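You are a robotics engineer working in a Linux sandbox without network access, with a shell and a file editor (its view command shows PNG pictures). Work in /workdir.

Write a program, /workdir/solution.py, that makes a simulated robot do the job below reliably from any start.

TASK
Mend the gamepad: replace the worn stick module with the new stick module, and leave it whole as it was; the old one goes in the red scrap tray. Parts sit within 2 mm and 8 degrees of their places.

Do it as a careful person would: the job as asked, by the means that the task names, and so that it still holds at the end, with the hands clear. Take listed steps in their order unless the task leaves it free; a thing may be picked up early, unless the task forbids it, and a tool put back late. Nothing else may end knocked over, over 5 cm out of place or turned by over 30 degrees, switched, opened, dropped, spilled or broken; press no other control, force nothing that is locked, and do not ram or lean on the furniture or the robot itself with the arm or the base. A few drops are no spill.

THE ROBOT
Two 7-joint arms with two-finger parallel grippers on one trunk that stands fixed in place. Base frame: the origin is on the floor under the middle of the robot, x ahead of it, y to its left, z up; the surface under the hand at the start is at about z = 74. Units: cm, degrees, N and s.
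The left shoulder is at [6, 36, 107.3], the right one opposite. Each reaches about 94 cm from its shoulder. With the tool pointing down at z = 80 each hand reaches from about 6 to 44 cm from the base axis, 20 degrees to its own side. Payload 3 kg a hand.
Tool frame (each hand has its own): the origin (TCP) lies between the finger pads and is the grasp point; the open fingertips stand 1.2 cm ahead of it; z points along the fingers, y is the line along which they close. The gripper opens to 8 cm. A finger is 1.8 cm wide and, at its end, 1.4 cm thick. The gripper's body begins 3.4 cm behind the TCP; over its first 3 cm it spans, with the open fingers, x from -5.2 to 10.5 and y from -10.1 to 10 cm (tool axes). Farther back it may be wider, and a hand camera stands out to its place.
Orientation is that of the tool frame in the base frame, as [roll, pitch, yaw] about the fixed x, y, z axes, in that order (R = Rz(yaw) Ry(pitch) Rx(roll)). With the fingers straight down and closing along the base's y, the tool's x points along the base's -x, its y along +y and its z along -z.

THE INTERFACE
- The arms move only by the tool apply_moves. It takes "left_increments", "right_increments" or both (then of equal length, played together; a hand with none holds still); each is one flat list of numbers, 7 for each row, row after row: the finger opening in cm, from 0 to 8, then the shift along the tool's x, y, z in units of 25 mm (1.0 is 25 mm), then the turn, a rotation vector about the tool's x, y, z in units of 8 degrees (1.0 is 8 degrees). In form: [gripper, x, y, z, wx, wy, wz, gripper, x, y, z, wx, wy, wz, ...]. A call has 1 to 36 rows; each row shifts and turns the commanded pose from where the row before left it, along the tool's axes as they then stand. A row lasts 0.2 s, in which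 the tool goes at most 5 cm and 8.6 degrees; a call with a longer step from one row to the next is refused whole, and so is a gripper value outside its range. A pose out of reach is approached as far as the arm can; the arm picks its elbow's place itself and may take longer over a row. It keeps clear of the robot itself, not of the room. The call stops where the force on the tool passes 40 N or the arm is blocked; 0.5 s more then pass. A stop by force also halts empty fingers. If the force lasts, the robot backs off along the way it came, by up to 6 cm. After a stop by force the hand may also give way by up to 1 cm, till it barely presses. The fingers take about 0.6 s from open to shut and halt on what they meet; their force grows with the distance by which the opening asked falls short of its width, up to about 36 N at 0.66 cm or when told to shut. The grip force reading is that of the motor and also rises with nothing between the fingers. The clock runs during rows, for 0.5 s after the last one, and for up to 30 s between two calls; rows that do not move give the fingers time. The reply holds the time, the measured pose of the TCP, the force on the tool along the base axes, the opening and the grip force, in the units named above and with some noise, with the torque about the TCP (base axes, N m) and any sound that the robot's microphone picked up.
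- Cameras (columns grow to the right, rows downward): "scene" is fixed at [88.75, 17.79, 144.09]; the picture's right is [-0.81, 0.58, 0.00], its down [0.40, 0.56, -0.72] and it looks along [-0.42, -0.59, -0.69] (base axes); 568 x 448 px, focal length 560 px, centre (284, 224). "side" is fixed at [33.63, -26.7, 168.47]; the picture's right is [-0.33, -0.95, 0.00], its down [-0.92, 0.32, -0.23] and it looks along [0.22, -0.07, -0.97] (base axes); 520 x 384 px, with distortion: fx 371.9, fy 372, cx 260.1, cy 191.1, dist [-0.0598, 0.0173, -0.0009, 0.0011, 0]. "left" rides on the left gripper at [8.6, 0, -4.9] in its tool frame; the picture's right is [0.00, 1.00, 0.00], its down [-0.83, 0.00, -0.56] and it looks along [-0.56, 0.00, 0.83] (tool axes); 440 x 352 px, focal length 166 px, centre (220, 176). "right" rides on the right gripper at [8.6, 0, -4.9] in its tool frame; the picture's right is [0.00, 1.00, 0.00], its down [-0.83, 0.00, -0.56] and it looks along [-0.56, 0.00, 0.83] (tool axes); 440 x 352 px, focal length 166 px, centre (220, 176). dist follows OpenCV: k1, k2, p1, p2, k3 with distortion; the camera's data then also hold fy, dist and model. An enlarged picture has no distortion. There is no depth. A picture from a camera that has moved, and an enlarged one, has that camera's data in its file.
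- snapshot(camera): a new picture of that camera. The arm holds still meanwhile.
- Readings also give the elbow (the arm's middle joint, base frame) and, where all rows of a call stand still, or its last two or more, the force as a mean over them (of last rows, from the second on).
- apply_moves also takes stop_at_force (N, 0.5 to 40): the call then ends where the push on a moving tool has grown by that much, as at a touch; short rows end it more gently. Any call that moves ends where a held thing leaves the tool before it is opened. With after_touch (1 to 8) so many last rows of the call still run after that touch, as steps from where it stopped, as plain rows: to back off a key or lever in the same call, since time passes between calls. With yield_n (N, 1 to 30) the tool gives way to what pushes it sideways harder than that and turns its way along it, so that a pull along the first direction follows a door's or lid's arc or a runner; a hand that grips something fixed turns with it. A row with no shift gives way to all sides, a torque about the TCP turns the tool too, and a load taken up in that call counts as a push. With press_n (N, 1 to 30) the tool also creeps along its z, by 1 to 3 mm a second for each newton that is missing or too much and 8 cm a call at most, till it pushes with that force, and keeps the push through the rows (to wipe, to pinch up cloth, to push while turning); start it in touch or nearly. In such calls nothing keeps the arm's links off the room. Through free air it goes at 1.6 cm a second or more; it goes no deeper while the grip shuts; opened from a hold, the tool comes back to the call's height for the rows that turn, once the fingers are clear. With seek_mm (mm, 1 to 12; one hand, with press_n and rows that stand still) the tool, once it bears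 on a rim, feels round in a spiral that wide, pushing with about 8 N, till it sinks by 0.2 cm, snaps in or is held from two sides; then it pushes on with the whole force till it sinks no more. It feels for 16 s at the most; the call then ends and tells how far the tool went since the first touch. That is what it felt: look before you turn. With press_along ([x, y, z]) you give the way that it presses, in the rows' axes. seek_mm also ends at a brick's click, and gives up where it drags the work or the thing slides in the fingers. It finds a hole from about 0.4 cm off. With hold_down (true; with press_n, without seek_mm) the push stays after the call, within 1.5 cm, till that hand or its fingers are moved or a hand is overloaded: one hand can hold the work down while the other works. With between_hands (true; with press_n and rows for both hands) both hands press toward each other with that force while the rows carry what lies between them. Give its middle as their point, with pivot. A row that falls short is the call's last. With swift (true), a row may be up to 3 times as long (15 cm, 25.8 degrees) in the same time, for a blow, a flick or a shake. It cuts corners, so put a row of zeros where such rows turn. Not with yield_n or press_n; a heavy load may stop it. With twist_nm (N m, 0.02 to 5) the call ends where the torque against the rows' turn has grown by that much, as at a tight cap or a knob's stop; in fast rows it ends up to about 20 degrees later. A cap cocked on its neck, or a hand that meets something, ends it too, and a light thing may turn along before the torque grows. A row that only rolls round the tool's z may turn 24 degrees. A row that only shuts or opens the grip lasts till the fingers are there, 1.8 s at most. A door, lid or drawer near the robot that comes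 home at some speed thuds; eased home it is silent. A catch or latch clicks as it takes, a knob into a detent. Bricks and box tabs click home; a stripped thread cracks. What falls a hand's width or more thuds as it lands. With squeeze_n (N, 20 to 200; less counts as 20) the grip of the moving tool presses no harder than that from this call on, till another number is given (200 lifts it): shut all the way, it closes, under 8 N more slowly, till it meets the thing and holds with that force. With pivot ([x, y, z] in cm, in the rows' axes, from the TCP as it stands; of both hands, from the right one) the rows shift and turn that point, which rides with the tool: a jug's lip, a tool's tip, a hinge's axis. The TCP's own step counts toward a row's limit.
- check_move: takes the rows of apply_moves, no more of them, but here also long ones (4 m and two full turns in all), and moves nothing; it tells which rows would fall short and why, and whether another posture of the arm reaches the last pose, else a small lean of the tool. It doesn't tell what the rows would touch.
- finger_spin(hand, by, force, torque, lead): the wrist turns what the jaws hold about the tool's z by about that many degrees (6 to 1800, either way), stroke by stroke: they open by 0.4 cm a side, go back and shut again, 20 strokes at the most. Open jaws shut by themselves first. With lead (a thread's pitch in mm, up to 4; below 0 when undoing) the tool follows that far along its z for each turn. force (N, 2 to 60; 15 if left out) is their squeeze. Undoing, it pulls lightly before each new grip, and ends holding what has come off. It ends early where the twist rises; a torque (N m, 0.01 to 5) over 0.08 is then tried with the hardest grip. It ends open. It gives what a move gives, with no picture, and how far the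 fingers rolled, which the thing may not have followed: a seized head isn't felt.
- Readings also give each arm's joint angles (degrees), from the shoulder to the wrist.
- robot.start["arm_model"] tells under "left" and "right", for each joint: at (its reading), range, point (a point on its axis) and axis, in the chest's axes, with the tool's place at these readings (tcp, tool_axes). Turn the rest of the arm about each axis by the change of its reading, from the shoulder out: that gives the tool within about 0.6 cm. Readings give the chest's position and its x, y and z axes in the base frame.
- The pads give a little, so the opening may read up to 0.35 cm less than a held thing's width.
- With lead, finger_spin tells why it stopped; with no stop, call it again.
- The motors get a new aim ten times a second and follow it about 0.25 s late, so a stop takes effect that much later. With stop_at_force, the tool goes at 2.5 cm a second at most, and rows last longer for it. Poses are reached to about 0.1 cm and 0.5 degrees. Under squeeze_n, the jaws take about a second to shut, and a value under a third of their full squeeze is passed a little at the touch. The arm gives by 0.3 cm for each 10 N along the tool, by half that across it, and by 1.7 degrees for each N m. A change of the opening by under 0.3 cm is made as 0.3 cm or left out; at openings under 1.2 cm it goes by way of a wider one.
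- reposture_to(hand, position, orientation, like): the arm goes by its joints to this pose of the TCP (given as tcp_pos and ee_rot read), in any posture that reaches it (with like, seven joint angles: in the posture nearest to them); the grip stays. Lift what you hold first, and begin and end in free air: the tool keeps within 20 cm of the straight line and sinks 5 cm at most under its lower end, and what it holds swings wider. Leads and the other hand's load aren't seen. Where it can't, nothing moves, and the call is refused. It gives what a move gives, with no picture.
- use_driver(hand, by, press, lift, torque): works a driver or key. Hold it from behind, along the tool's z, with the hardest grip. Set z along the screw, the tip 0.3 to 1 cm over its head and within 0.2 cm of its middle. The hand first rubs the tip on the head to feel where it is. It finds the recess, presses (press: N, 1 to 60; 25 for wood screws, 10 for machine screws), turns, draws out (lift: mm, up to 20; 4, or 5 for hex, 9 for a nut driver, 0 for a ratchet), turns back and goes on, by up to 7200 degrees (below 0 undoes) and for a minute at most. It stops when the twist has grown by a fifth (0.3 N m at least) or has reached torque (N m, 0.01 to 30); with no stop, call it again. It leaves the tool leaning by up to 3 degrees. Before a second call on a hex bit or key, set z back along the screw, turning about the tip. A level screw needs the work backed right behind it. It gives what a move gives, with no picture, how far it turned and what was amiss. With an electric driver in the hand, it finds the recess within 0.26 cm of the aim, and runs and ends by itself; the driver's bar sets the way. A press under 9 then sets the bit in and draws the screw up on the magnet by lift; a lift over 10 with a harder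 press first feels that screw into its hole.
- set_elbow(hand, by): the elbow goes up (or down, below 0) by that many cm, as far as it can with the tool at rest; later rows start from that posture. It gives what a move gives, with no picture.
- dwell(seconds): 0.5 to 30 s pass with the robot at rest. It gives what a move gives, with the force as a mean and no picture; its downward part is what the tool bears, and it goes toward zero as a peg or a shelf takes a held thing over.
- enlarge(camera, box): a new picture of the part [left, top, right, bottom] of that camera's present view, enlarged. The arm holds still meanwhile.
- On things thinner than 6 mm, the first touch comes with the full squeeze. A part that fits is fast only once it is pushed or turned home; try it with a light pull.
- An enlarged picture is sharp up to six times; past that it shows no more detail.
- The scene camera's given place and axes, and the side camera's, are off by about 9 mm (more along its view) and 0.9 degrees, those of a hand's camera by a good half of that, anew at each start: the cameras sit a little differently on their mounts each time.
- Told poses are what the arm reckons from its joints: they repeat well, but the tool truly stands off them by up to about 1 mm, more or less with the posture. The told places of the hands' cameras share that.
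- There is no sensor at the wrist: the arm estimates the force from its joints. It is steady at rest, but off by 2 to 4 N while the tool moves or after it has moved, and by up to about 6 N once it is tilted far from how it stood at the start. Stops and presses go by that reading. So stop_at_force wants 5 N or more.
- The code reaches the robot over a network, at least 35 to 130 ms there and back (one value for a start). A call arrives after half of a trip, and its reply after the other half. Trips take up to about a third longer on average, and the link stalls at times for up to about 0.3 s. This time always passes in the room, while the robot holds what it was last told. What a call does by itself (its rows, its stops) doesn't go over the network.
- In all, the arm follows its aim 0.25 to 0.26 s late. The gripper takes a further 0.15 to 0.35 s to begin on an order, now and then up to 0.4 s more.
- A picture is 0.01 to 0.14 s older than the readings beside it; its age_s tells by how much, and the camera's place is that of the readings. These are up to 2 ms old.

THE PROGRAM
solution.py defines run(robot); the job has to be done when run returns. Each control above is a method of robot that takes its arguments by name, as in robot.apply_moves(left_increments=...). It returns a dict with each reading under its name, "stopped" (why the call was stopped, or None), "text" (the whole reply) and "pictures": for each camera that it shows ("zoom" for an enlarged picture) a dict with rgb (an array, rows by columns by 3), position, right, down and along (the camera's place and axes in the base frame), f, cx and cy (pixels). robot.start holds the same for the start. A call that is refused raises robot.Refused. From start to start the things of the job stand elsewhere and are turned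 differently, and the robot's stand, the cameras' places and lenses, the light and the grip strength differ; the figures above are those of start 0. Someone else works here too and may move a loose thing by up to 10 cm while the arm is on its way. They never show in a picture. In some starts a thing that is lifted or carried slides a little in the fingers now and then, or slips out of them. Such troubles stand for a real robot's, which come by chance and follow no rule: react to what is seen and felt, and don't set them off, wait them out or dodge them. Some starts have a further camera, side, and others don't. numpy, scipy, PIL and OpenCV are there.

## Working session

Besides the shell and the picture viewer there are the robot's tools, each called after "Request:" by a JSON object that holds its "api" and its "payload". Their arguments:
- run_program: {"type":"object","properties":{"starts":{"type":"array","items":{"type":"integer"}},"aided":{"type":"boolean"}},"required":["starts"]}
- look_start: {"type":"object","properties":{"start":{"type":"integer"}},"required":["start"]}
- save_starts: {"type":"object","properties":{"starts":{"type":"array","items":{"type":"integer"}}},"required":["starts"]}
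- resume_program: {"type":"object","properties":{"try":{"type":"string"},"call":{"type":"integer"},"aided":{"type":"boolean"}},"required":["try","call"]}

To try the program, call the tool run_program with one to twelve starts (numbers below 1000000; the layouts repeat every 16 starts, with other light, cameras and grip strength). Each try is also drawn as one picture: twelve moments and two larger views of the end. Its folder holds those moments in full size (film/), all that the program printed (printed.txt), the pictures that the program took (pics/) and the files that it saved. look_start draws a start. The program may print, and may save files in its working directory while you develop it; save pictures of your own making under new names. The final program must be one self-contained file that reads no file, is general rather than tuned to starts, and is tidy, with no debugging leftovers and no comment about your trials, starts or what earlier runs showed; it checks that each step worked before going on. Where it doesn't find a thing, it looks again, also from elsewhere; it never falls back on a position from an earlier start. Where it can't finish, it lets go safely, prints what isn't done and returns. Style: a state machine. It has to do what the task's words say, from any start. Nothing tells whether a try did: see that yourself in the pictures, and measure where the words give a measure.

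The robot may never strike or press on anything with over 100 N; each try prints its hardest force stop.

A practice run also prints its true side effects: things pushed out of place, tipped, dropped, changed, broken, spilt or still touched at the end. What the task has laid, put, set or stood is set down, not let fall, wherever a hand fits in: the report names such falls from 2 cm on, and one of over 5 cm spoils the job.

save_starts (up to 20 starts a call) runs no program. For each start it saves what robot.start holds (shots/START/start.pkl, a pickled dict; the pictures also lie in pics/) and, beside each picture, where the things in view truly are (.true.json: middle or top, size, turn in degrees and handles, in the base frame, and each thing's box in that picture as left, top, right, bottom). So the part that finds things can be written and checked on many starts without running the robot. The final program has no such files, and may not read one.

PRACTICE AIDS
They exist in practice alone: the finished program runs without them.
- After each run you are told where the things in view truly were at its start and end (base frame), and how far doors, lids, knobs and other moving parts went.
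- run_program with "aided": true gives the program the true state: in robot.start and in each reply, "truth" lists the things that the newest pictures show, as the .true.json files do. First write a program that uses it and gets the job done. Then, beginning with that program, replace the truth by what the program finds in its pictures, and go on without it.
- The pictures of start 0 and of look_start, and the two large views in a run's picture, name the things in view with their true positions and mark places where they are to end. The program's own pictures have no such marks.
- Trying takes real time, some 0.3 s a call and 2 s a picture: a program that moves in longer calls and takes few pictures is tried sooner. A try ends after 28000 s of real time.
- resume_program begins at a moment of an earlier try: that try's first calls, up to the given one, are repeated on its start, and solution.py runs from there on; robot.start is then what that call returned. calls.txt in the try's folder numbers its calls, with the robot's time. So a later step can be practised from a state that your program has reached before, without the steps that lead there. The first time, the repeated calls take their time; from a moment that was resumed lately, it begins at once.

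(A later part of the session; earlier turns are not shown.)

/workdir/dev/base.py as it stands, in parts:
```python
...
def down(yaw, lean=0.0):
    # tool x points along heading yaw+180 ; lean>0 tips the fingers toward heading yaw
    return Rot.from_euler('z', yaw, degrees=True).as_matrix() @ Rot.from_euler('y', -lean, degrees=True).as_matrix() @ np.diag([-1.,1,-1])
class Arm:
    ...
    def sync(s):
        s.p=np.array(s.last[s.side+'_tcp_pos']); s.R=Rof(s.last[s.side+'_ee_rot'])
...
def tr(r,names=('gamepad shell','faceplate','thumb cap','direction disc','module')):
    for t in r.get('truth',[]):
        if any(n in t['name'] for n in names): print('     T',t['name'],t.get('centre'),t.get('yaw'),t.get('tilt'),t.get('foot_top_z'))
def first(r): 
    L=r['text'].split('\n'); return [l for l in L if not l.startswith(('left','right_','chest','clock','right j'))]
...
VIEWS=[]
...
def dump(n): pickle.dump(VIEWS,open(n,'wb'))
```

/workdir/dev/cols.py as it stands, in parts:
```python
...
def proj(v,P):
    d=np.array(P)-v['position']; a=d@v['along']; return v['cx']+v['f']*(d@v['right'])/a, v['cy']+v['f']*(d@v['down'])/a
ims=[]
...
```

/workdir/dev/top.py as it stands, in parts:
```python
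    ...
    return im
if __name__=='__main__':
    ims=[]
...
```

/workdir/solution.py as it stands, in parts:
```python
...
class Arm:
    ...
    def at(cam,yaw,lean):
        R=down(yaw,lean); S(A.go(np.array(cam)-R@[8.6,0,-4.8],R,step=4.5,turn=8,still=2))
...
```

View /tmp/a.png

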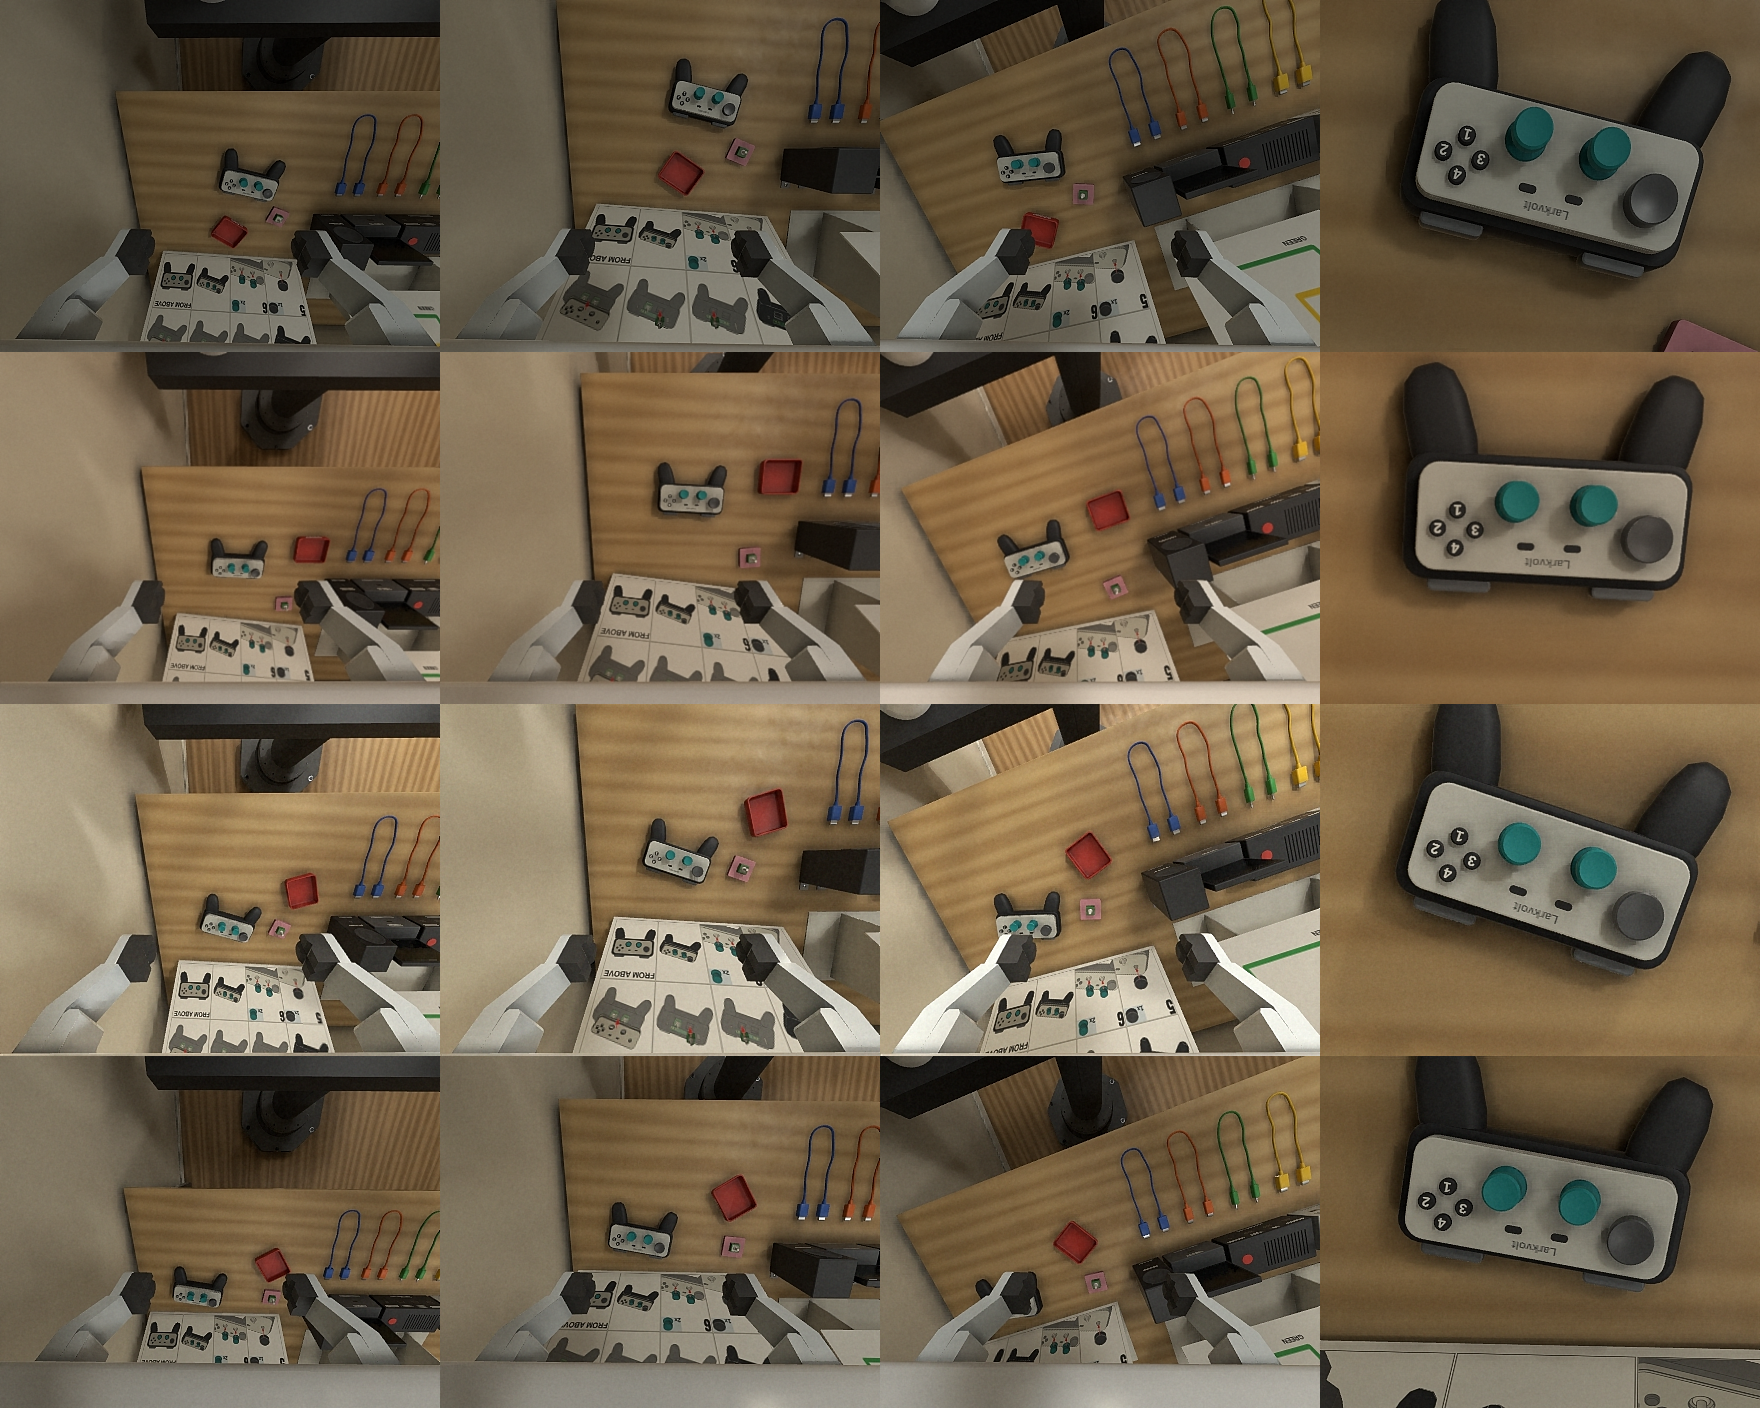

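View /tmp/b.png

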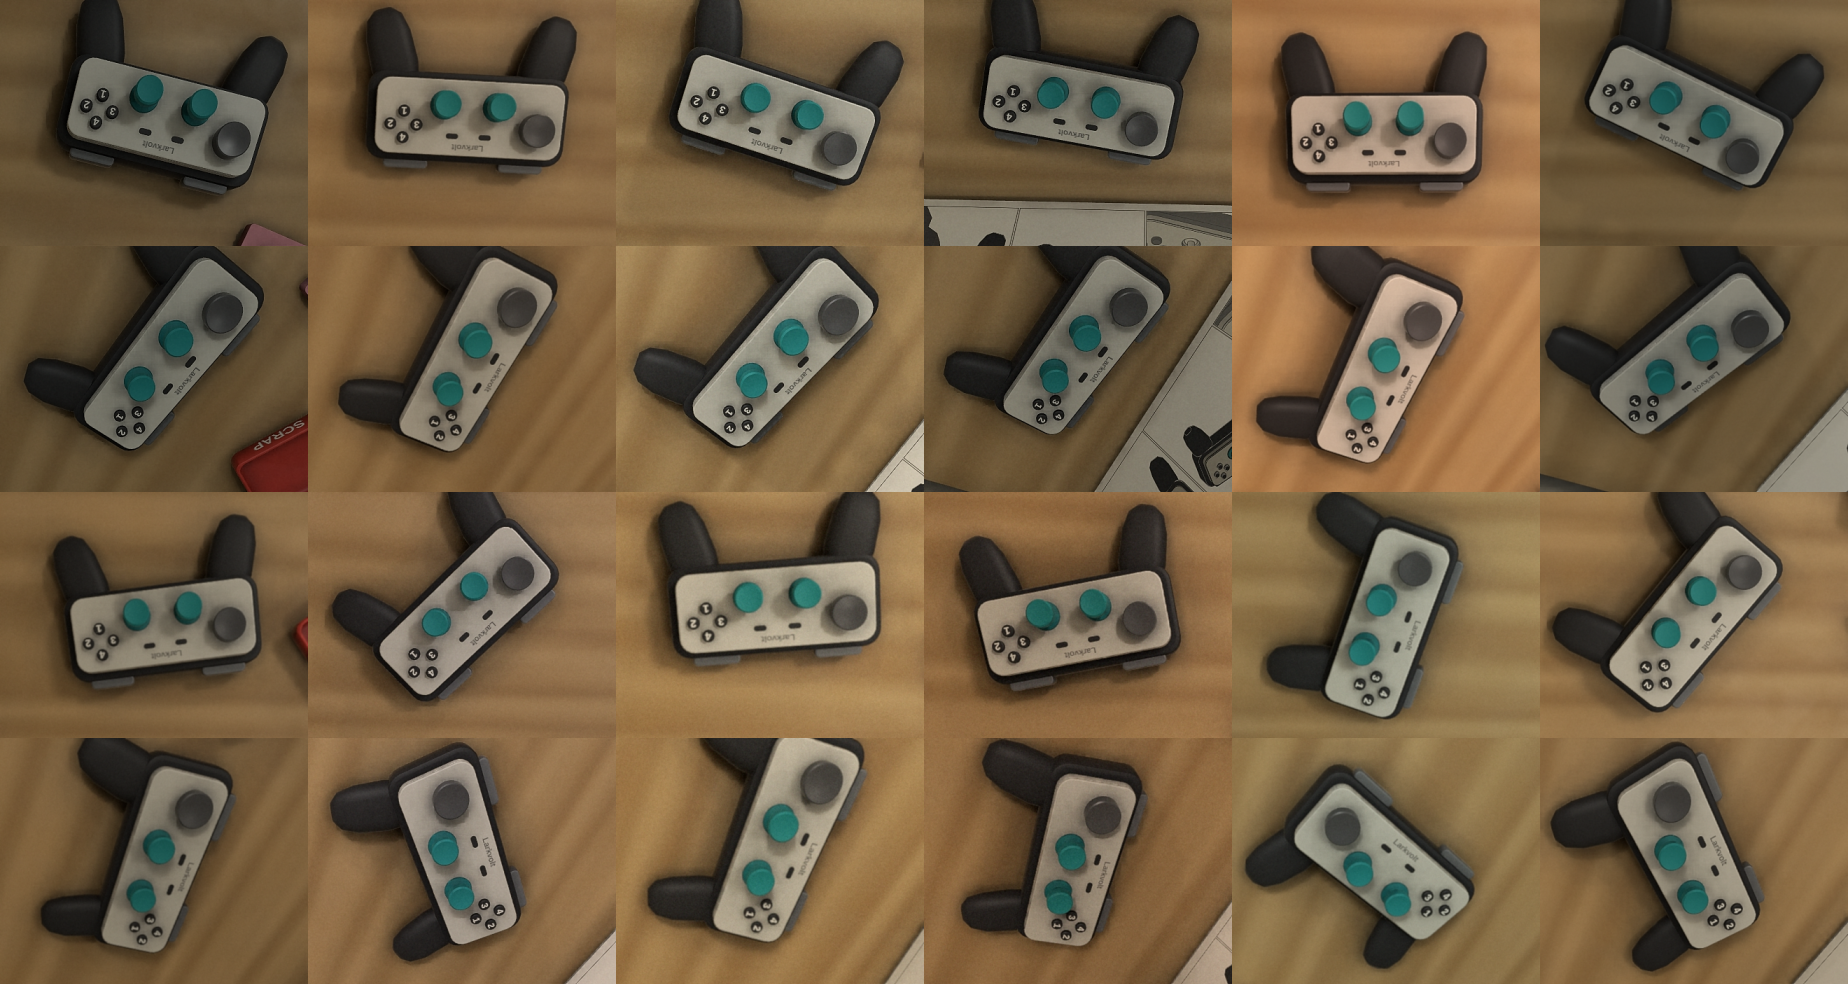

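```bash
cd /workdir; cat > dev/fit0.py <<'E'
import pickle,numpy as np,cv2,sys
from scipy.spatial.transform import Rotation as Rot
from scipy.optimize import least_squares
from scipy.spatial import ConvexHull
np.set_printoptions(precision=3,suppress=True,linewidth=200)
def ring(a,b,r,z,at=(0,0),n=8):
    t=(np.arange(4*n)+.5)*np.pi/2/n
    c,s=np.cos(t),np.sin(t)
    return np.c_[at[0]+np.sign(c)*(a-r)+r*c, at[1]+np.sign(s)*(b-r)+r*s, np.full(4*n,z)]
def prism(a,b,r,z0,z1,at=(0,0),bev=0.):
    return np.vstack([ring(a,b,r,z0,at),ring(a,b,r,z1-bev,at),ring(a-bev,b-bev,max(r-bev,0),z1,at)])
def cyl(r,z0,z1,at=(0,0),bev=0.): return prism(r,r,r,z0,z1,at,bev)
CUE=dict(teal=(-1,1,0),light=(0,0,1),dark=(0,-1,0),grey=(-1,0,.5),green=(-.5,1,-.5),brown=(1,-.5,-.5),red=(1,-1,0),pink=(0,-1,1),shell=(-1,0,0))
class View:
    def __init__(s,p,usetcp=False):
        s.raw=p['rgb']; s.rgb=cv2.GaussianBlur(p['rgb'].astype('f4'),(0,0),0.8); s.o=np.array(p['position']); s.A=Rot.from_matrix(np.array([p['right'],p['down'],p['along']])).as_matrix()
        if usetcp:
            R=Rot.from_euler('xyz',p['rot'],degrees=True).as_matrix(); s.o=np.array(p['tcp'])+R@[8.6,0,-4.76]
            s.A=np.array([[0,1,0],[-.827,0,-.5622],[-.5622,0,.827]])@R.T
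        s.f=p['f']; s.c=np.array([p['cx'],p['cy']])-.5
    def cam(s,P,m): return ((P-s.o)@s.A.T-m[:3])@Rot.from_rotvec(m[3:]).as_matrix()
    def proj(s,P,m):
        c=s.cam(P,m); return s.c+s.f*c[:,:2]/c[:,2:]
def place(P,q): return P@Rot.from_euler('z',q[3]).as_matrix().T+q[:3]
def inside(hull,pts,margin):
    e=np.roll(hull,-1,0)-hull; n=np.c_[e[:,1],-e[:,0]]/(np.linalg.norm(e,axis=1)[:,None]+1e-9)
    return (((pts[:,None]-hull[None])*n[None]).sum(2)<margin).all(1)
def outline(model,q,v,m,gap=4):
    sol=[(g,cue,S) for g,(cue,Ss) in enumerate(model) for S in Ss]
    px=[v.proj(place(S,q),m) for _,_,S in sol]; idx=[ConvexHull(p).vertices for p in px]
    off=np.cumsum([0]+[len(S) for _,_,S in sol]); out=[]
    for k,(g,cue,S) in enumerate(sol):
        if cue is None: continue
        i=idx[k]; j=np.roll(i,-1); e=px[k][j]-px[k][i]; L=np.linalg.norm(e,axis=1); cum=np.r_[0,np.cumsum(L)]
        s=np.arange(0,cum[-1],max(gap,cum[-1]/150)); a=np.searchsorted(cum,s,'right')-1; t=(s-cum[a])/L[a]
        p=px[k][i[a]]+e[a]*t[:,None]; n=np.c_[e[a,1],-e[a,0]]/L[a,None]
        ok=(p>6).all(1)&(p<np.array(v.rgb.shape[1::-1])-7).all(1)
        for k2,(g2,_,_) in enumerate(sol):
            if k2!=k and g2>=g: ok&=~inside(px[k2][idx[k2]],p,0 if g2==g else 3)
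        out.append((off[k]+i[a][ok],off[k]+j[a][ok],t[ok],p[ok],n[ok],np.tile(CUE[cue],(ok.sum(),1)),np.full(ok.sum(),g)))
    return [np.concatenate(x) for x in zip(*out)]
def edges(v,p,n,cue,reach):
    step=max(.5,reach/12); K=int(reach/step)+1; d=int(np.ceil(2.5/step)); s=np.arange(-K-d,K+d+1)*step
    xy=(p[:,None]+n[:,None]*s[None,:,None]).astype('f4')
    c=cv2.remap(v.rgb,xy[...,0],xy[...,1],cv2.INTER_LINEAR,borderMode=cv2.BORDER_REPLICATE)
    u=(np.log(c+6)*cue[:,None]).sum(2); drop=np.clip((u[:,:-2*d]-u[:,2*d:])/.35,0,1)
    g=np.linalg.norm(c[:,2:]-c[:,:-2],axis=2)[:,d-1:len(s)-d-1]; s=s[d:-d]
    k=np.argmax(g*drop*np.exp(-.5*(s/reach)**2),1); r=np.arange(len(k)); kk=np.clip(k,1,len(s)-2)
    a,b,c_=g[r,kk-1],g[r,kk],g[r,kk+1]
    sub=np.clip(.5*(a-c_)/np.minimum(a-2*b+c_,-1e-3),-1,1)
    return s[kk]+sub*step, drop[r,k]*(k==kk)
def allv(model): return np.vstack([S for _,Ss in model for S in Ss])
def bundle(sets,dims,free,m,freecam=True,reaches=(.6,.4,.2,.1,.08,.08),freez=()):
    """sets: list of (builder, q, views)"""
    dims=dict(dims); qs=[np.array(s[1],float) for s in sets]; m=m.copy()
    for it,rc in enumerate(reaches):
        obs=[]
        for k,(b,_,vs) in enumerate(sets):
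            mod=b(dims)
            for v in vs:
                sc=v.f/v.cam(qs[k][None,:3],m)[0,2]
                i,j,t,p,n,cue,g=outline(mod,qs[k],v,m); o,w=edges(v,p,n,cue,max(2.5,rc*sc))
                obs.append((k,v,i,j,t[:,None],p+n*o[:,None],n,w,sc,g))
        fr=free if it>=2 else []
        def un(x):
            d=dict(dims); d.update(zip(fr,x[6+4*len(sets):])); return x[:6],x[6:6+4*len(sets)].reshape(-1,4),d
        x0=np.r_[m,np.concatenate(qs),[dims[f] for f in fr]]
        def res(x,split=False):
            mm,Q,d=un(x); Vs=[place(allv(s[0](d)),Q[k]) for k,s in enumerate(sets)]; r=[]
            for k,v,i,j,t,tp,n,w,sc,g in obs:
                px=v.proj(Vs[k],mm); e=((px[i]*(1-t)+px[j]*t-tp)*n).sum(1)/sc
                r.append(e if split else e*w)
            if split: return r
            return np.concatenate(r+[(mm-m)*(1e-3 if freecam else 1e3),[(Q[k,2]-sets[k][1][2])*(1e-3 if k in freez else 1e3) for k in range(len(sets))],(x-x0)*.02])
        x=least_squares(res,x0,loss='cauchy',f_scale=max(.015,rc/5),max_nfev=8,x_scale='jac').x
        m,Q,dims=un(x); qs=list(Q)
    R=res(x,True)
    return m,qs,dims,obs,R
def draw(obs,R,name,cols=6,sc=1):
    ims=[]
    for (k,v,i,j,t,tp,n,w,s,g),e in zip(obs,R):
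        im=np.ascontiguousarray(v.raw.copy())
        for p,ww,ee in zip(tp,w,e):
            cv2.circle(im,tuple(np.round(p).astype(int).tolist()),1,(0,255,0) if ww>.5 and abs(ee)<.04 else (255,0,0) if ww>.5 else (0,0,255),-1)
        ims.append(cv2.resize(im,None,fx=sc,fy=sc,interpolation=cv2.INTER_AREA))
    while len(ims)%cols: ims.append(ims[0]*0)
    cv2.imwrite(name,np.vstack([np.hstack(ims[i:i+cols]) for i in range(0,len(ims),cols)])[...,::-1])
D=dict(pa=6.8,pb=2.7,pr=.9,pbev=.08,cf=1.05,cfz=.12,ch=.9,chz=.8,cbev=.08,ctop=1.7,dr=1.2,dtop=.9,bu=4.8,bv=.6,bd=1.05,br=.42,bz=.3,cu=1.9,cv=-.9,du=-4.8,dv=.6,
 ma=1.,mz=1.4,mbev=.06,mr=.08,la=3.25,lb=.72,lv=1.5,lu=0.,hr=.7,h2=.35,sa=7.2,sb=3.1,sr=1.2,sbev=.15,ta=4.25,tb=3.75,tr=.8,tz=2.,ha=2.5,hrr=.35)
def cap(d,z=0,at=(0,0)): return [cyl(d['cf'],z,z+d['cfz'],at),cyl(.5,z,z+1,at),cyl(d['ch'],z+d['chz'],z+d['ctop'],at,d['cbev'])]
def disc(d,z=0,at=(0,0)): return [cyl(d['dr'],z,z+d['dtop'],at,.05)]
def plate(d,z): return [('light',[prism(d['pa'],d['pb'],d['pr'],z,z+1,bev=d['pbev'])]),('dark',[cyl(d['br'],z+1,z+1+d['bz'],(d['bu']+a*d['bd'],d['bv']+b*d['bd']),.05) for a,b in ((1,0),(0,1),(-1,0),(0,-1))])]
def full(d): return plate(d,2.2)+[('grey',disc(d,3.2,(d['du'],d['dv']))),('teal',cap(d,3.2,(d['cu'],d['cv']))+cap(d,3.2,(-d['cu'],d['cv'])))]
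def bare(d): return plate(d,0)+[('dark',[cyl(d['hr'],.99,1,(s*d['cu'],d['cv'])) for s in (1,-1)]+[cyl(d['h2'],.99,1,(d['du'],d['dv']))])]
def body(d,z0,z,at): return prism(d['ma'],d['ma'],d['mr'],z0,z+d['mz'],at,d['mbev'])
def opened(d):
    L,R=(-d['cu'],d['cv']),(d['cu'],d['cv'])
    return [('shell',[prism(d['sa'],d['sb'],d['sr'],.1,2.2,bev=d['sbev'])]),(None,[prism(1.6,3,1.4,0,3,(s*6.2,-5.7)) for s in (1,-1)]+[prism(1.6,.4,.1,1,2,(s*4.2,3.3)) for s in (1,-1)]),('green',[prism(d['la'],d['lb'],.01,2.2,2.201,(d['lu'],d['lv']))]),('brown',[body(d,2.2,1.4,L)]),('green',[body(d,2.2,1.4,R)]),(None,[cyl(.4,2.8,4.2,a) for a in (L,R)])]
def holder(d): return [('pink',[prism(d['ha'],d['ha'],d['hrr'],0,1,bev=.05)]),(None,[cyl(1.45,1,2),cyl(.4,2,3.4)])]
def newmod(d): return [('green',[body(d,1.0,.6,(0,0))]),(None,[cyl(.4,2,3.4)])]
def tray(d): return [('red',[prism(d['ta'],d['tb'],d['tr'],0,d['tz'],bev=.08)])]
if __name__=='__main__':
  for usetcp in (False,True):
    F=[View(p,usetcp) for p in pickle.load(open('runs/017_start0/v_full.pkl','rb'))]
    r=np.radians
    m,qs,d,obs,R=bundle([(full,[50.45,-27.1,74,r(-104)],F[:18])],D,[],np.zeros(6),reaches=(.9,.6,.4,.2,.1))
    print(m[:3],np.degrees(m[3:]),qs,np.median(np.abs(np.concatenate(R))))
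    m,qs,d,obs,R=bundle([(full,qs[0],F[:18])],D,'pr pbev cf cfz ch chz cbev dr bu bv bd br bz'.split(),m,reaches=(.3,.3,.3,.2,.1,.08,.08))
    print(m[:3],np.degrees(m[3:]),qs,np.median(np.abs(np.concatenate(R))),{k:round(v,3) for k,v in d.items() if v!=D[k]})
    draw(obs,R,'/tmp/a.png',6,.7)
    for k,v in enumerate(F[:18]):
        _,q,_,_,RR=bundle([(full,qs[0],[v])],d,[],m,False,(.15,.08)); e=q[0]-qs[0]; print(k,e[:2],np.degrees(e[3]).round(2),np.median(np.abs(RR[0])).round(3))
E
time python dev/fit0.py
```

```text
[-0.03  -0.03   0.423] [ 0.1   -0.238  0.232] [array([ 50.5  , -27.117,  74.   ,  -1.809])] 0.02555652314414828
[-0.028 -0.     0.429] [ 0.176 -0.243  0.212] [array([ 50.503, -27.121,  74.   ,  -1.809])] 0.015926870013027818 {'pr': np.float64(1.001), 'pbev': np.float64(0.068), 'cf': np.float64(1.039), 'cfz': np.float64(0.043), 'ch': np.float64(0.936), 'chz': np.float64(0.585), 'cbev': np.float64(0.076), 'dr': np.float64(1.189), 'bu': np.float64(4.797), 'bv': np.float64(0.601), 'bd': np.float64(0.95), 'br': np.float64(0.431), 'bz': np.float64(0.242)}
0 [0.009 0.007] 0.03 0.013
1 [ 0.008 -0.007] 0.03 0.013
2 [-0.002  0.005] -0.01 0.01
3 [-0.015  0.016] 0.05 0.013
4 [-0.009 -0.015] 0.02 0.011
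5 [ 0.03  -0.014] 0.05 0.012
6 [-0.009 -0.002] -0.0 0.011
7 [-0.007 -0.009] 0.02 0.011
8 [-0.002  0.006] 0.01 0.011
9 [0.002 0.   ] -0.03 0.01
10 [0.009 0.005] 0.01 0.013
11 [0.006 0.037] 0.01 0.012
12 [ 0.036 -0.025] -0.01 0.011
13 [-0.047  0.027] -0.11 0.017
14 [-0.001 -0.03 ] -0.01 0.015
15 [0.001 0.004] -0.03 0.006
16 [-0.004 -0.01 ] -0.01 0.005
17 [-0.014 -0.002] 0.09 0.01
[ 0.003 -0.016  0.405] [ 0.087 -0.295  0.179] [array([ 50.469, -27.094,  74.   ,  -1.81 ])] 0.024976593285129835
[0.004 0.01  0.407] [ 0.149 -0.31   0.189] [array([ 50.473, -27.099,  74.   ,  -1.81 ])] 0.014339254755410476 {'pr': np.float64(1.01), 'pbev': np.float64(0.066), 'cf': np.float64(1.037), 'cfz': np.float64(0.085), 'ch': np.float64(0.938), 'chz': np.float64(0.986), 'cbev': np.float64(0.079), 'dr': np.float64(1.189), 'bu': np.float64(4.798), 'bv': np.float64(0.6), 'bd': np.float64(0.949), 'br': np.float64(0.43), 'bz': np.float64(0.243)}
0 [0.002 0.011] 0.04 0.012
1 [ 0.014 -0.018] 0.01 0.012
2 [-0.013  0.003] 0.01 0.009
3 [-0.003 -0.005] 0.04 0.014
4 [ 0.011 -0.026] 0.01 0.011
5 [-0.008  0.016] 0.04 0.014
6 [-0.003 -0.   ] -0.01 0.01
7 [-0.009  0.002] 0.05 0.012
8 [ 0.007 -0.006] 0.05 0.009
9 [-0.01  0.01] 0.02 0.009
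10 [0.006 0.002] -0.01 0.01
11 [-0.002  0.   ] 0.03 0.014
12 [0.017 0.006] 0.01 0.012
13 [-0.034  0.004] -0.01 0.014
14 [-0.01  -0.008] -0.03 0.014
15 [ 0.004 -0.005] -0.01 0.007
16 [0.012 0.004] -0.02 0.007
17 [ 0.016 -0.003] 0.13 0.008
real	0m14.529s
user	0m20.238s
sys	0m0.147s
```

View /tmp/a.png

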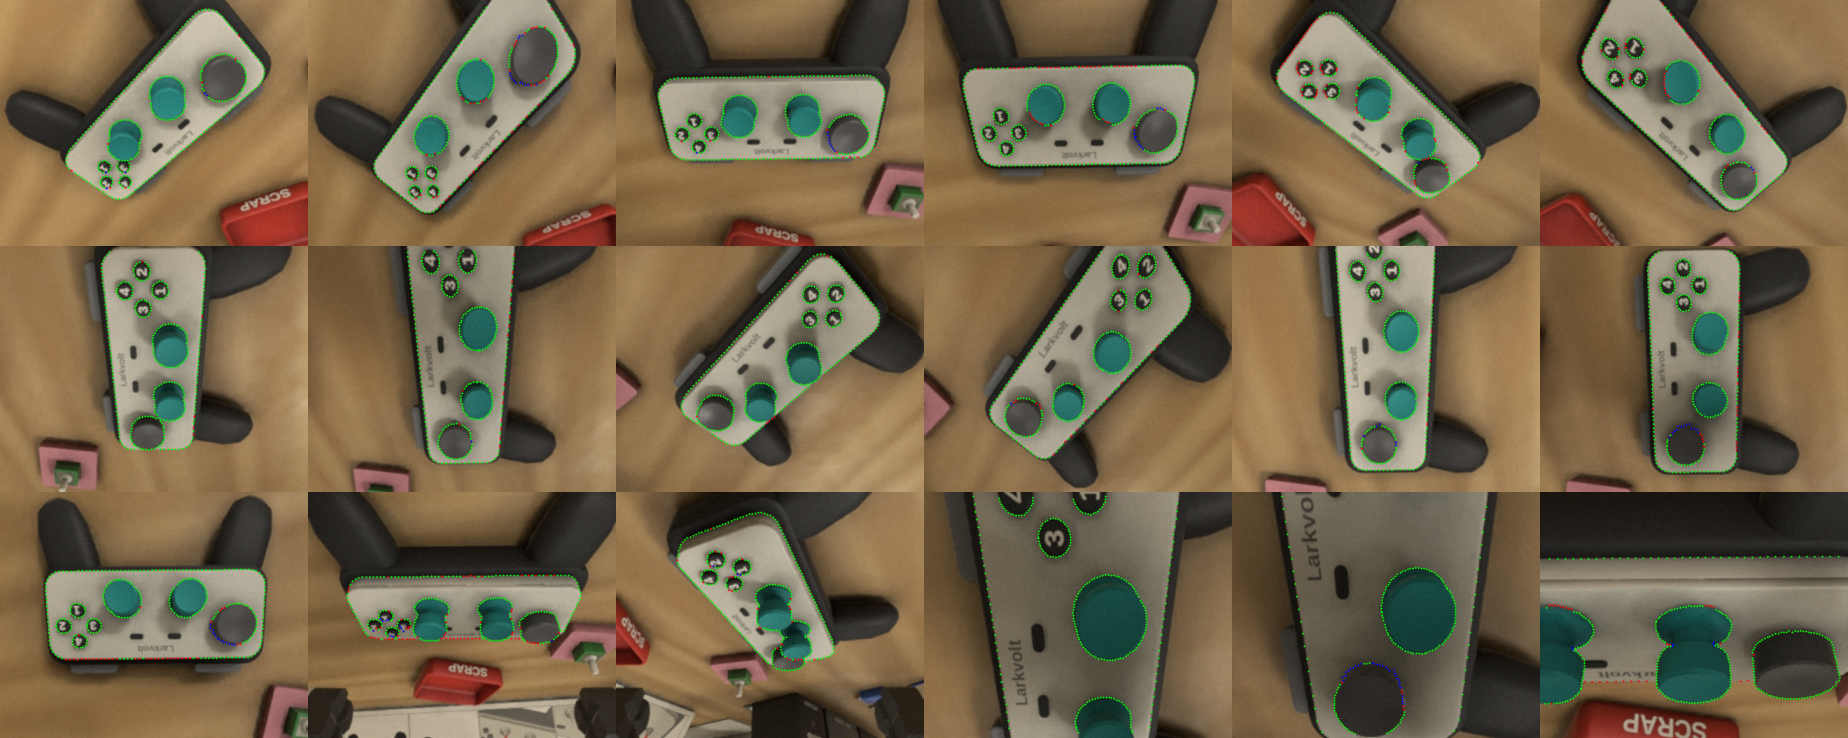

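```bash
cd /workdir; cat > dev/fit1.py <<'E'
from fit0 import *
import fit0
D.update(pr=1.0,pbev=.07,cf=1.04,cfz=.08,ch=.94,chz=.8,cbev=.08,dr=1.19,bd=.95,br=.43,bz=.245)
r=np.radians
M=np.array([[0,1,0],[-.827,0,-.5622],[-.5622,0,.827]])
def mk(p,mode):
    v=View(p,mode==1)
    if mode==2: v.o=np.array(p['tcp'])+v.A.T@M@[8.6,0,-4.76]
    return v
for mode in (0,1,2):
    F=[mk(p,mode) for p in pickle.load(open('runs/017_start0/v_full.pkl','rb'))]
    m,qs,d,obs,R=bundle([(full,[50.48,-27.1,74,-1.81],F[:18])],D,[],np.array([0,0,.4,.002,-.005,.003]),reaches=(.2,.1,.08))
    E=[]
    for k,v in enumerate(F[:18]):
        _,q,_,_,RR=bundle([(full,qs[0],[v])],d,[],m,False,(.15,.08)); E.append(q[0]-qs[0])
    print(mode,m[:3],np.degrees(m[3:]),np.median(np.abs(np.concatenate(R))),np.std(E,0))
    if mode==1: m1=m
mode=1;m=m1
F=[mk(p,mode) for p in pickle.load(open('runs/017_start0/v_full.pkl','rb'))]
O=[mk(p,mode) for p in pickle.load(open('runs/018_start0/v_open.pkl','rb'))]
OB=[];RR=[]
def go(b,q,vs,free):
    _,qs,d,obs,R=bundle([(b,q,vs)],D,[],m,False,(.8,.5,.3))
    _,qs,d,obs,R=bundle([(b,qs[0],vs)],D,free.split(),m,False,(.4,.4,.4,.3,.2,.1,.08,.08))
    print(qs[0][:3],np.degrees(qs[0][3]),np.median(np.abs(np.concatenate(R))),{k:float(round(v,3)) for k,v in d.items() if v!=D[k]})
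    for v in vs:
        _,q,_,_,_=bundle([(b,qs[0],[v])],d,[],m,False,(.15,.08)); e=q[0]-qs[0]; print('   ',e[:2],np.degrees(e[3]).round(2),end='')
    print(); OB.extend(obs); RR.extend(R)
go(opened,[50.57,-26.65,74,r(-105)],O[:10],'ma mz mbev la lb lv lu sa sb sr sbev')
go(bare,[54.1,-44.1,74,r(-105)],O[10:13],'hr h2')
go(lambda d:[('teal',cap(d))],[42,-40,74,0],O[13:17],'cf cfz ch chz cbev ctop')
go(lambda d:[('grey',disc(d))],[40,-48,74,0],O[17:19],'dr dtop')
go(newmod,[60.9,-18.2,74,r(-112)],F[18:22],'ma mz mbev')
go(holder,[60.9,-18.2,74,r(-112)],F[18:22],'ha hrr')
go(tray,[65.8,-31.8,74,r(56)],F[22:],'ta tb tr')
draw(OB,RR,'/tmp/a.png',6,.7)
E
cd /workdir; PYTHONPATH=dev python dev/fit1.py
```

```text
Traceback (most recent call last):
  File "/workdir/dev/fit1.py", line 1, in <module>
    from fit0 import *
  File "/workdir/dev/fit0.py", line 1, in <module>
    import pickle,numpy as np,cv2,sys
ModuleNotFoundError: No module named 'cv2'
```

View /tmp/a.png

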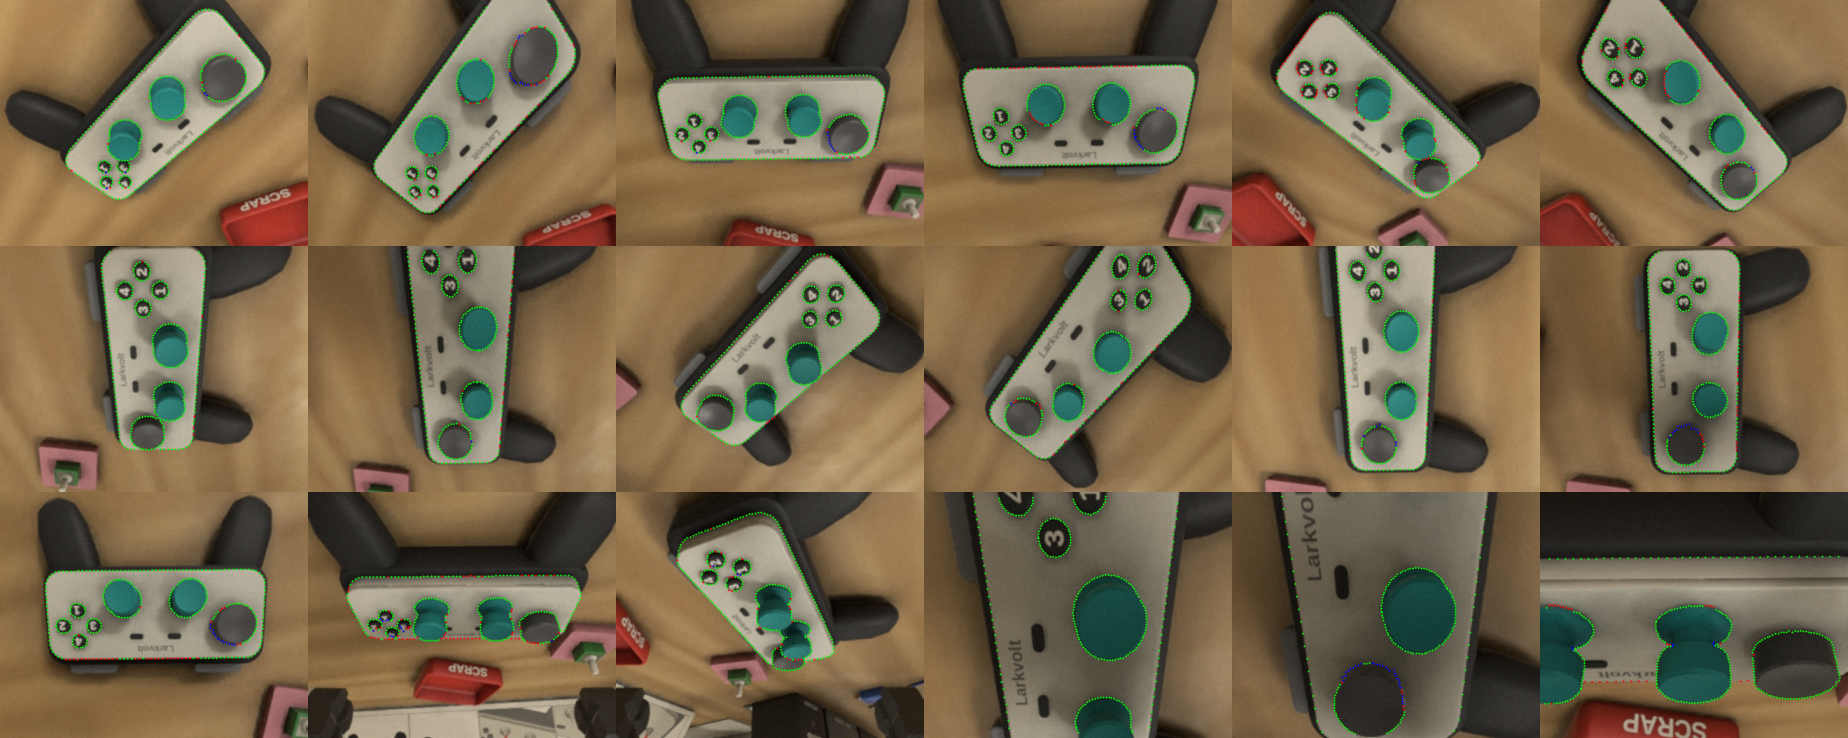

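```bash
cd /workdir; python dev/fit1.py
```

```text
0 [-0.028  0.001  0.426] [ 0.179 -0.242  0.209] 0.015868913927644286 [0.017 0.016 0.    0.001]
1 [0.004 0.011 0.404] [ 0.152 -0.311  0.187] 0.014760441573430481 [0.012 0.01  0.    0.001]
2 [0.013 0.021 0.407] [ 0.194 -0.341  0.204] 0.015116485219787418 [0.012 0.01  0.    0.001]
[ 50.582 -26.732  74.   ] -105.35039789128611 0.011646752151445927 {'ma': 1.015, 'mz': 1.496, 'mbev': 0.18, 'la': 3.408, 'lb': 0.708, 'lv': 1.504, 'lu': -0.002, 'sa': 7.447, 'sb': 3.262, 'sr': 1.289, 'sbev': 0.184}
    [-0.029  0.004] -0.14    [-0.008  0.021] -0.18    [-0.025  0.007] -0.2    [-0.016  0.008] -0.19    [0.021 0.032] -0.19    [-0.028 -0.015] -0.14    [-0.001  0.001] -0.18    [-0.004 -0.02 ] -0.16    [ 0.012 -0.001] -0.08    [-0.005  0.004] -0.14
[ 54.072 -44.119  74.   ] -104.72759621366251 0.013351571649318893 {'hr': 0.729, 'h2': 0.374}
    [-0.002 -0.007] -0.02    [ 0.003 -0.002] 0.13    [0.    0.008] -0.01
[ 41.989 -40.035  74.   ] 1.6979050321233176 0.006834037197723638 {'cf': 1.044, 'cfz': 0.076, 'ch': 0.94, 'chz': 0.953, 'cbev': 0.109, 'ctop': 1.719}
    [-0.003  0.022] 0.76    [ 0.008 -0.001] -2.4    [-0.006 -0.008] 1.12    [ 0.002 -0.007] -4.56
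[ 40.009 -48.018  74.   ] -9.883022136344918 0.00959074817498789 {'dr': 1.205, 'dtop': 0.85}
    [0.003 0.008] -3.03    [-0.005 -0.026] 1.29
[ 60.827 -18.17   74.   ] -112.55595141821617 0.01783642114354318 {'ma': 1.043, 'mz': 1.395, 'mbev': 0.065}
    [ 0.003 -0.002] -0.23    [-0.019  0.025] 0.8    [0.002 0.006] -0.0    [-0.036 -0.045] -0.36
[ 60.885 -18.183  74.   ] -112.55436828848724 0.007224337676077767 {'ha': 2.498, 'hrr': 0.314}
    [0.007 0.005] 0.02    [-0.001  0.001] 0.06    [-0.01  -0.017] 0.13    [-0.005  0.007] 0.02
[ 65.786 -31.784  74.   ] 55.535408846083975 0.014611434417327838 {'ta': 4.235, 'tb': 3.75, 'tr': 0.813}
    [-0.005  0.002] -0.02    [0.054 0.04 ] -0.15
```

View /tmp/a.png

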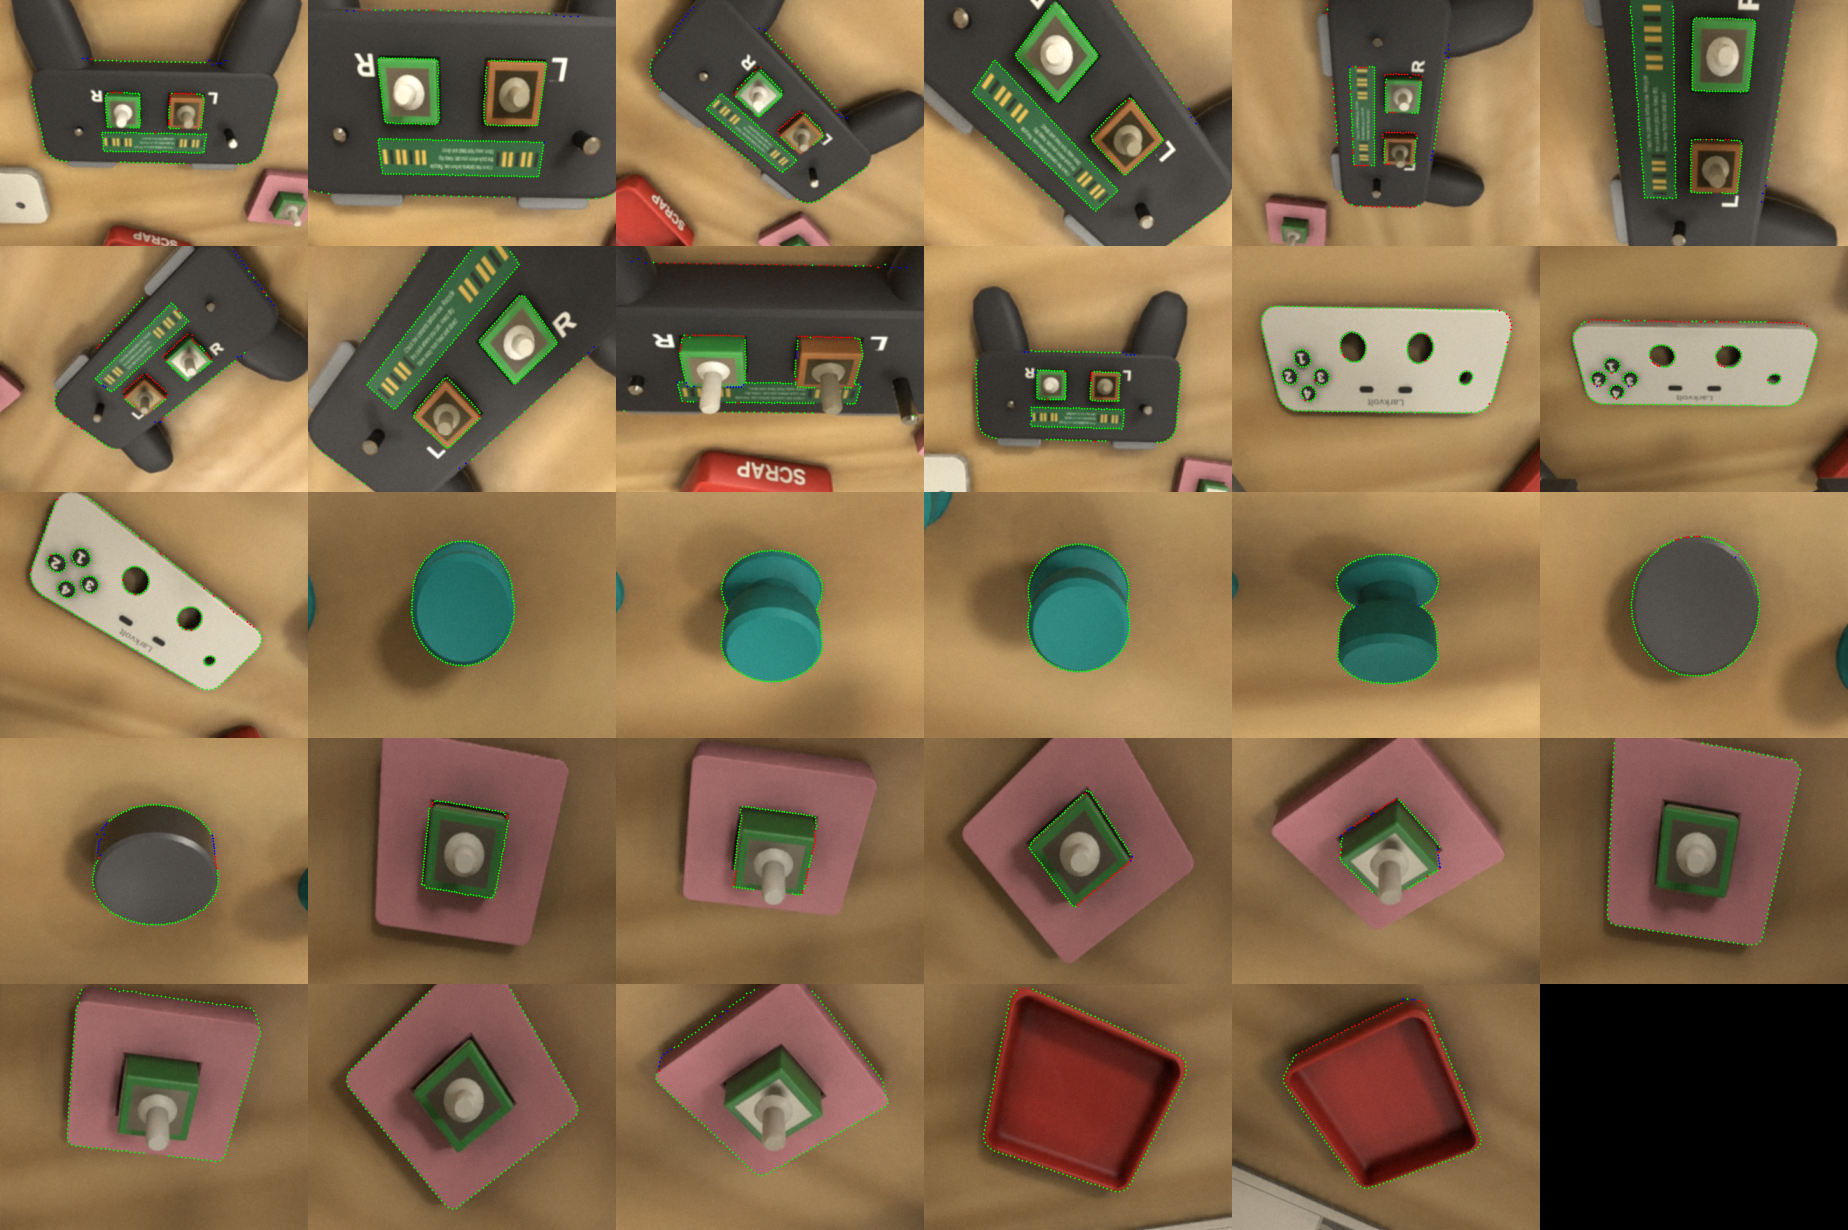

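```bash
cd /workdir; cat dev/base.py > solution.py; cat >> solution.py <<'E'
def run(robot):
    A=Arm(robot,'right'); L=Arm(robot,'left')
    L.go([45,0,108])
    A.go([38,-33,107])
    def el(t): print(t,A.last['right_elbow'],A.last['right_joint angles'],A.last['right_tcp_pos'],A.last['right_ee_rot'],first(A.last))
    el('start')
    A.go([42,-33,100],down(90)); el('yaw90')
    A.last=robot.set_elbow(hand='right',by=3); el('up')
    j=list(A.last['right_joint angles']); j[0]-=15; j[2]+=15
    A.last=robot.reposture_to(hand='right',position=A.last['right_tcp_pos'],orientation=A.last['right_ee_rot'],like=j); el('repost')
    A.sync()
    # left camera looks sideways at the right hand
    look=Rot.from_euler('x',-50,degrees=True).as_matrix()@down(-90)
    L.go([42,-8,112],look); S(L.last); print(L.last['left_tcp_pos'],L.last['left_ee_rot'])
    for yaw in (0,90,-90,180):
        A.go([42,-33,100],down(yaw),still=2); el(yaw)
        r=robot.snapshot(camera='left'); p=r['pictures']['left']
        d=np.array([42,-33,108])-p['position']; a=d@p['along']; u=220+166.3*(d@p['right'])/a; v=176+166.3*(d@p['down'])/a
        h=min(70,v,352-v)
        p=dict(robot.enlarge(camera='left',box=[u-h*1.25,v-h,u+h*1.25,v+h])['pictures']['zoom']); p.update(tcp=A.last['right_tcp_pos'],rot=A.last['right_ee_rot']); VIEWS.append(p)
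    dump('hand.pkl')
    L.go([30,30,108],down(0))
    A.go([42,-33,100],down(0))
    O=np.array([50.48,-27.1,74]); Y=Rot.from_euler('z',-103.7,degrees=True).as_matrix()
    H=O+Y@[-6.2,-6.0,1.8]
    A.go(H+[0,0,8],down(-103.7+90-12),grip=5.5)
    Q(A.go(H,step=1,stop_at_force=10),'down')
    Q(A.go(grip=0,still=3),'grip'); tr(robot.snapshot(camera='side'),('shell',))
    Q(A.go(H+[0,0,4],step=.6,still=3),'lift'); tr(robot.snapshot(camera='side'),('shell',)); robot.snapshot(camera='right')
    Q(A.go(H+[-5,-6,4],down(10),step=1.5,turn=4,still=3),'move'); tr(robot.snapshot(camera='side'),('shell',)); robot.snapshot(camera='scene')
    Q(A.go(H+[-5,-6,-.2],step=.4,stop_at_force=6),'put'); tr(robot.snapshot(camera='side'),('shell',))
    Q(A.go(grip=5.5,still=3),'open'); Q(A.go(A.p+[0,0,8])); tr(robot.snapshot(camera='side'),('shell',))
E
python - <<'E'
import pickle,numpy as np,cv2,sys
sys.path.insert(0,'/workdir/dev')
from fit0 import *
O=[View(p,True) for p in pickle.load(open('/workdir/runs/018_start0/v_open.pkl','rb'))]
m=np.r_[0.004,0.011,0.404,np.radians([0.152,-0.311,0.187])]
ims=[]
for k,z in ((9,1.1),(0,1.1)):
    U,V=np.meshgrid(np.arange(-9,9,.02),np.arange(5,-10,-.02)); P=place(np.c_[U.ravel(),V.ravel(),np.full(U.size,z)],np.array([50.582,-26.732,74,np.radians(-105.5)]))
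    p=O[k].proj(P,m).astype('f4').reshape(*U.shape,2); im=cv2.remap(O[k].raw,p[...,0],p[...,1],1)
    for g in range(-9,10): cv2.line(im,((g+9)*50,0),((g+9)*50,750),(0,255,255) if g==0 else (0,90,255),1)
    for g in range(-10,6): cv2.line(im,(0,(5-g)*50),(900,(5-g)*50),(0,255,255) if g==0 else (0,90,255),1)
    ims.append(im)
cv2.imwrite('/tmp/b.png',np.hstack(ims)[...,::-1])
E
```

```text
(no output)
```

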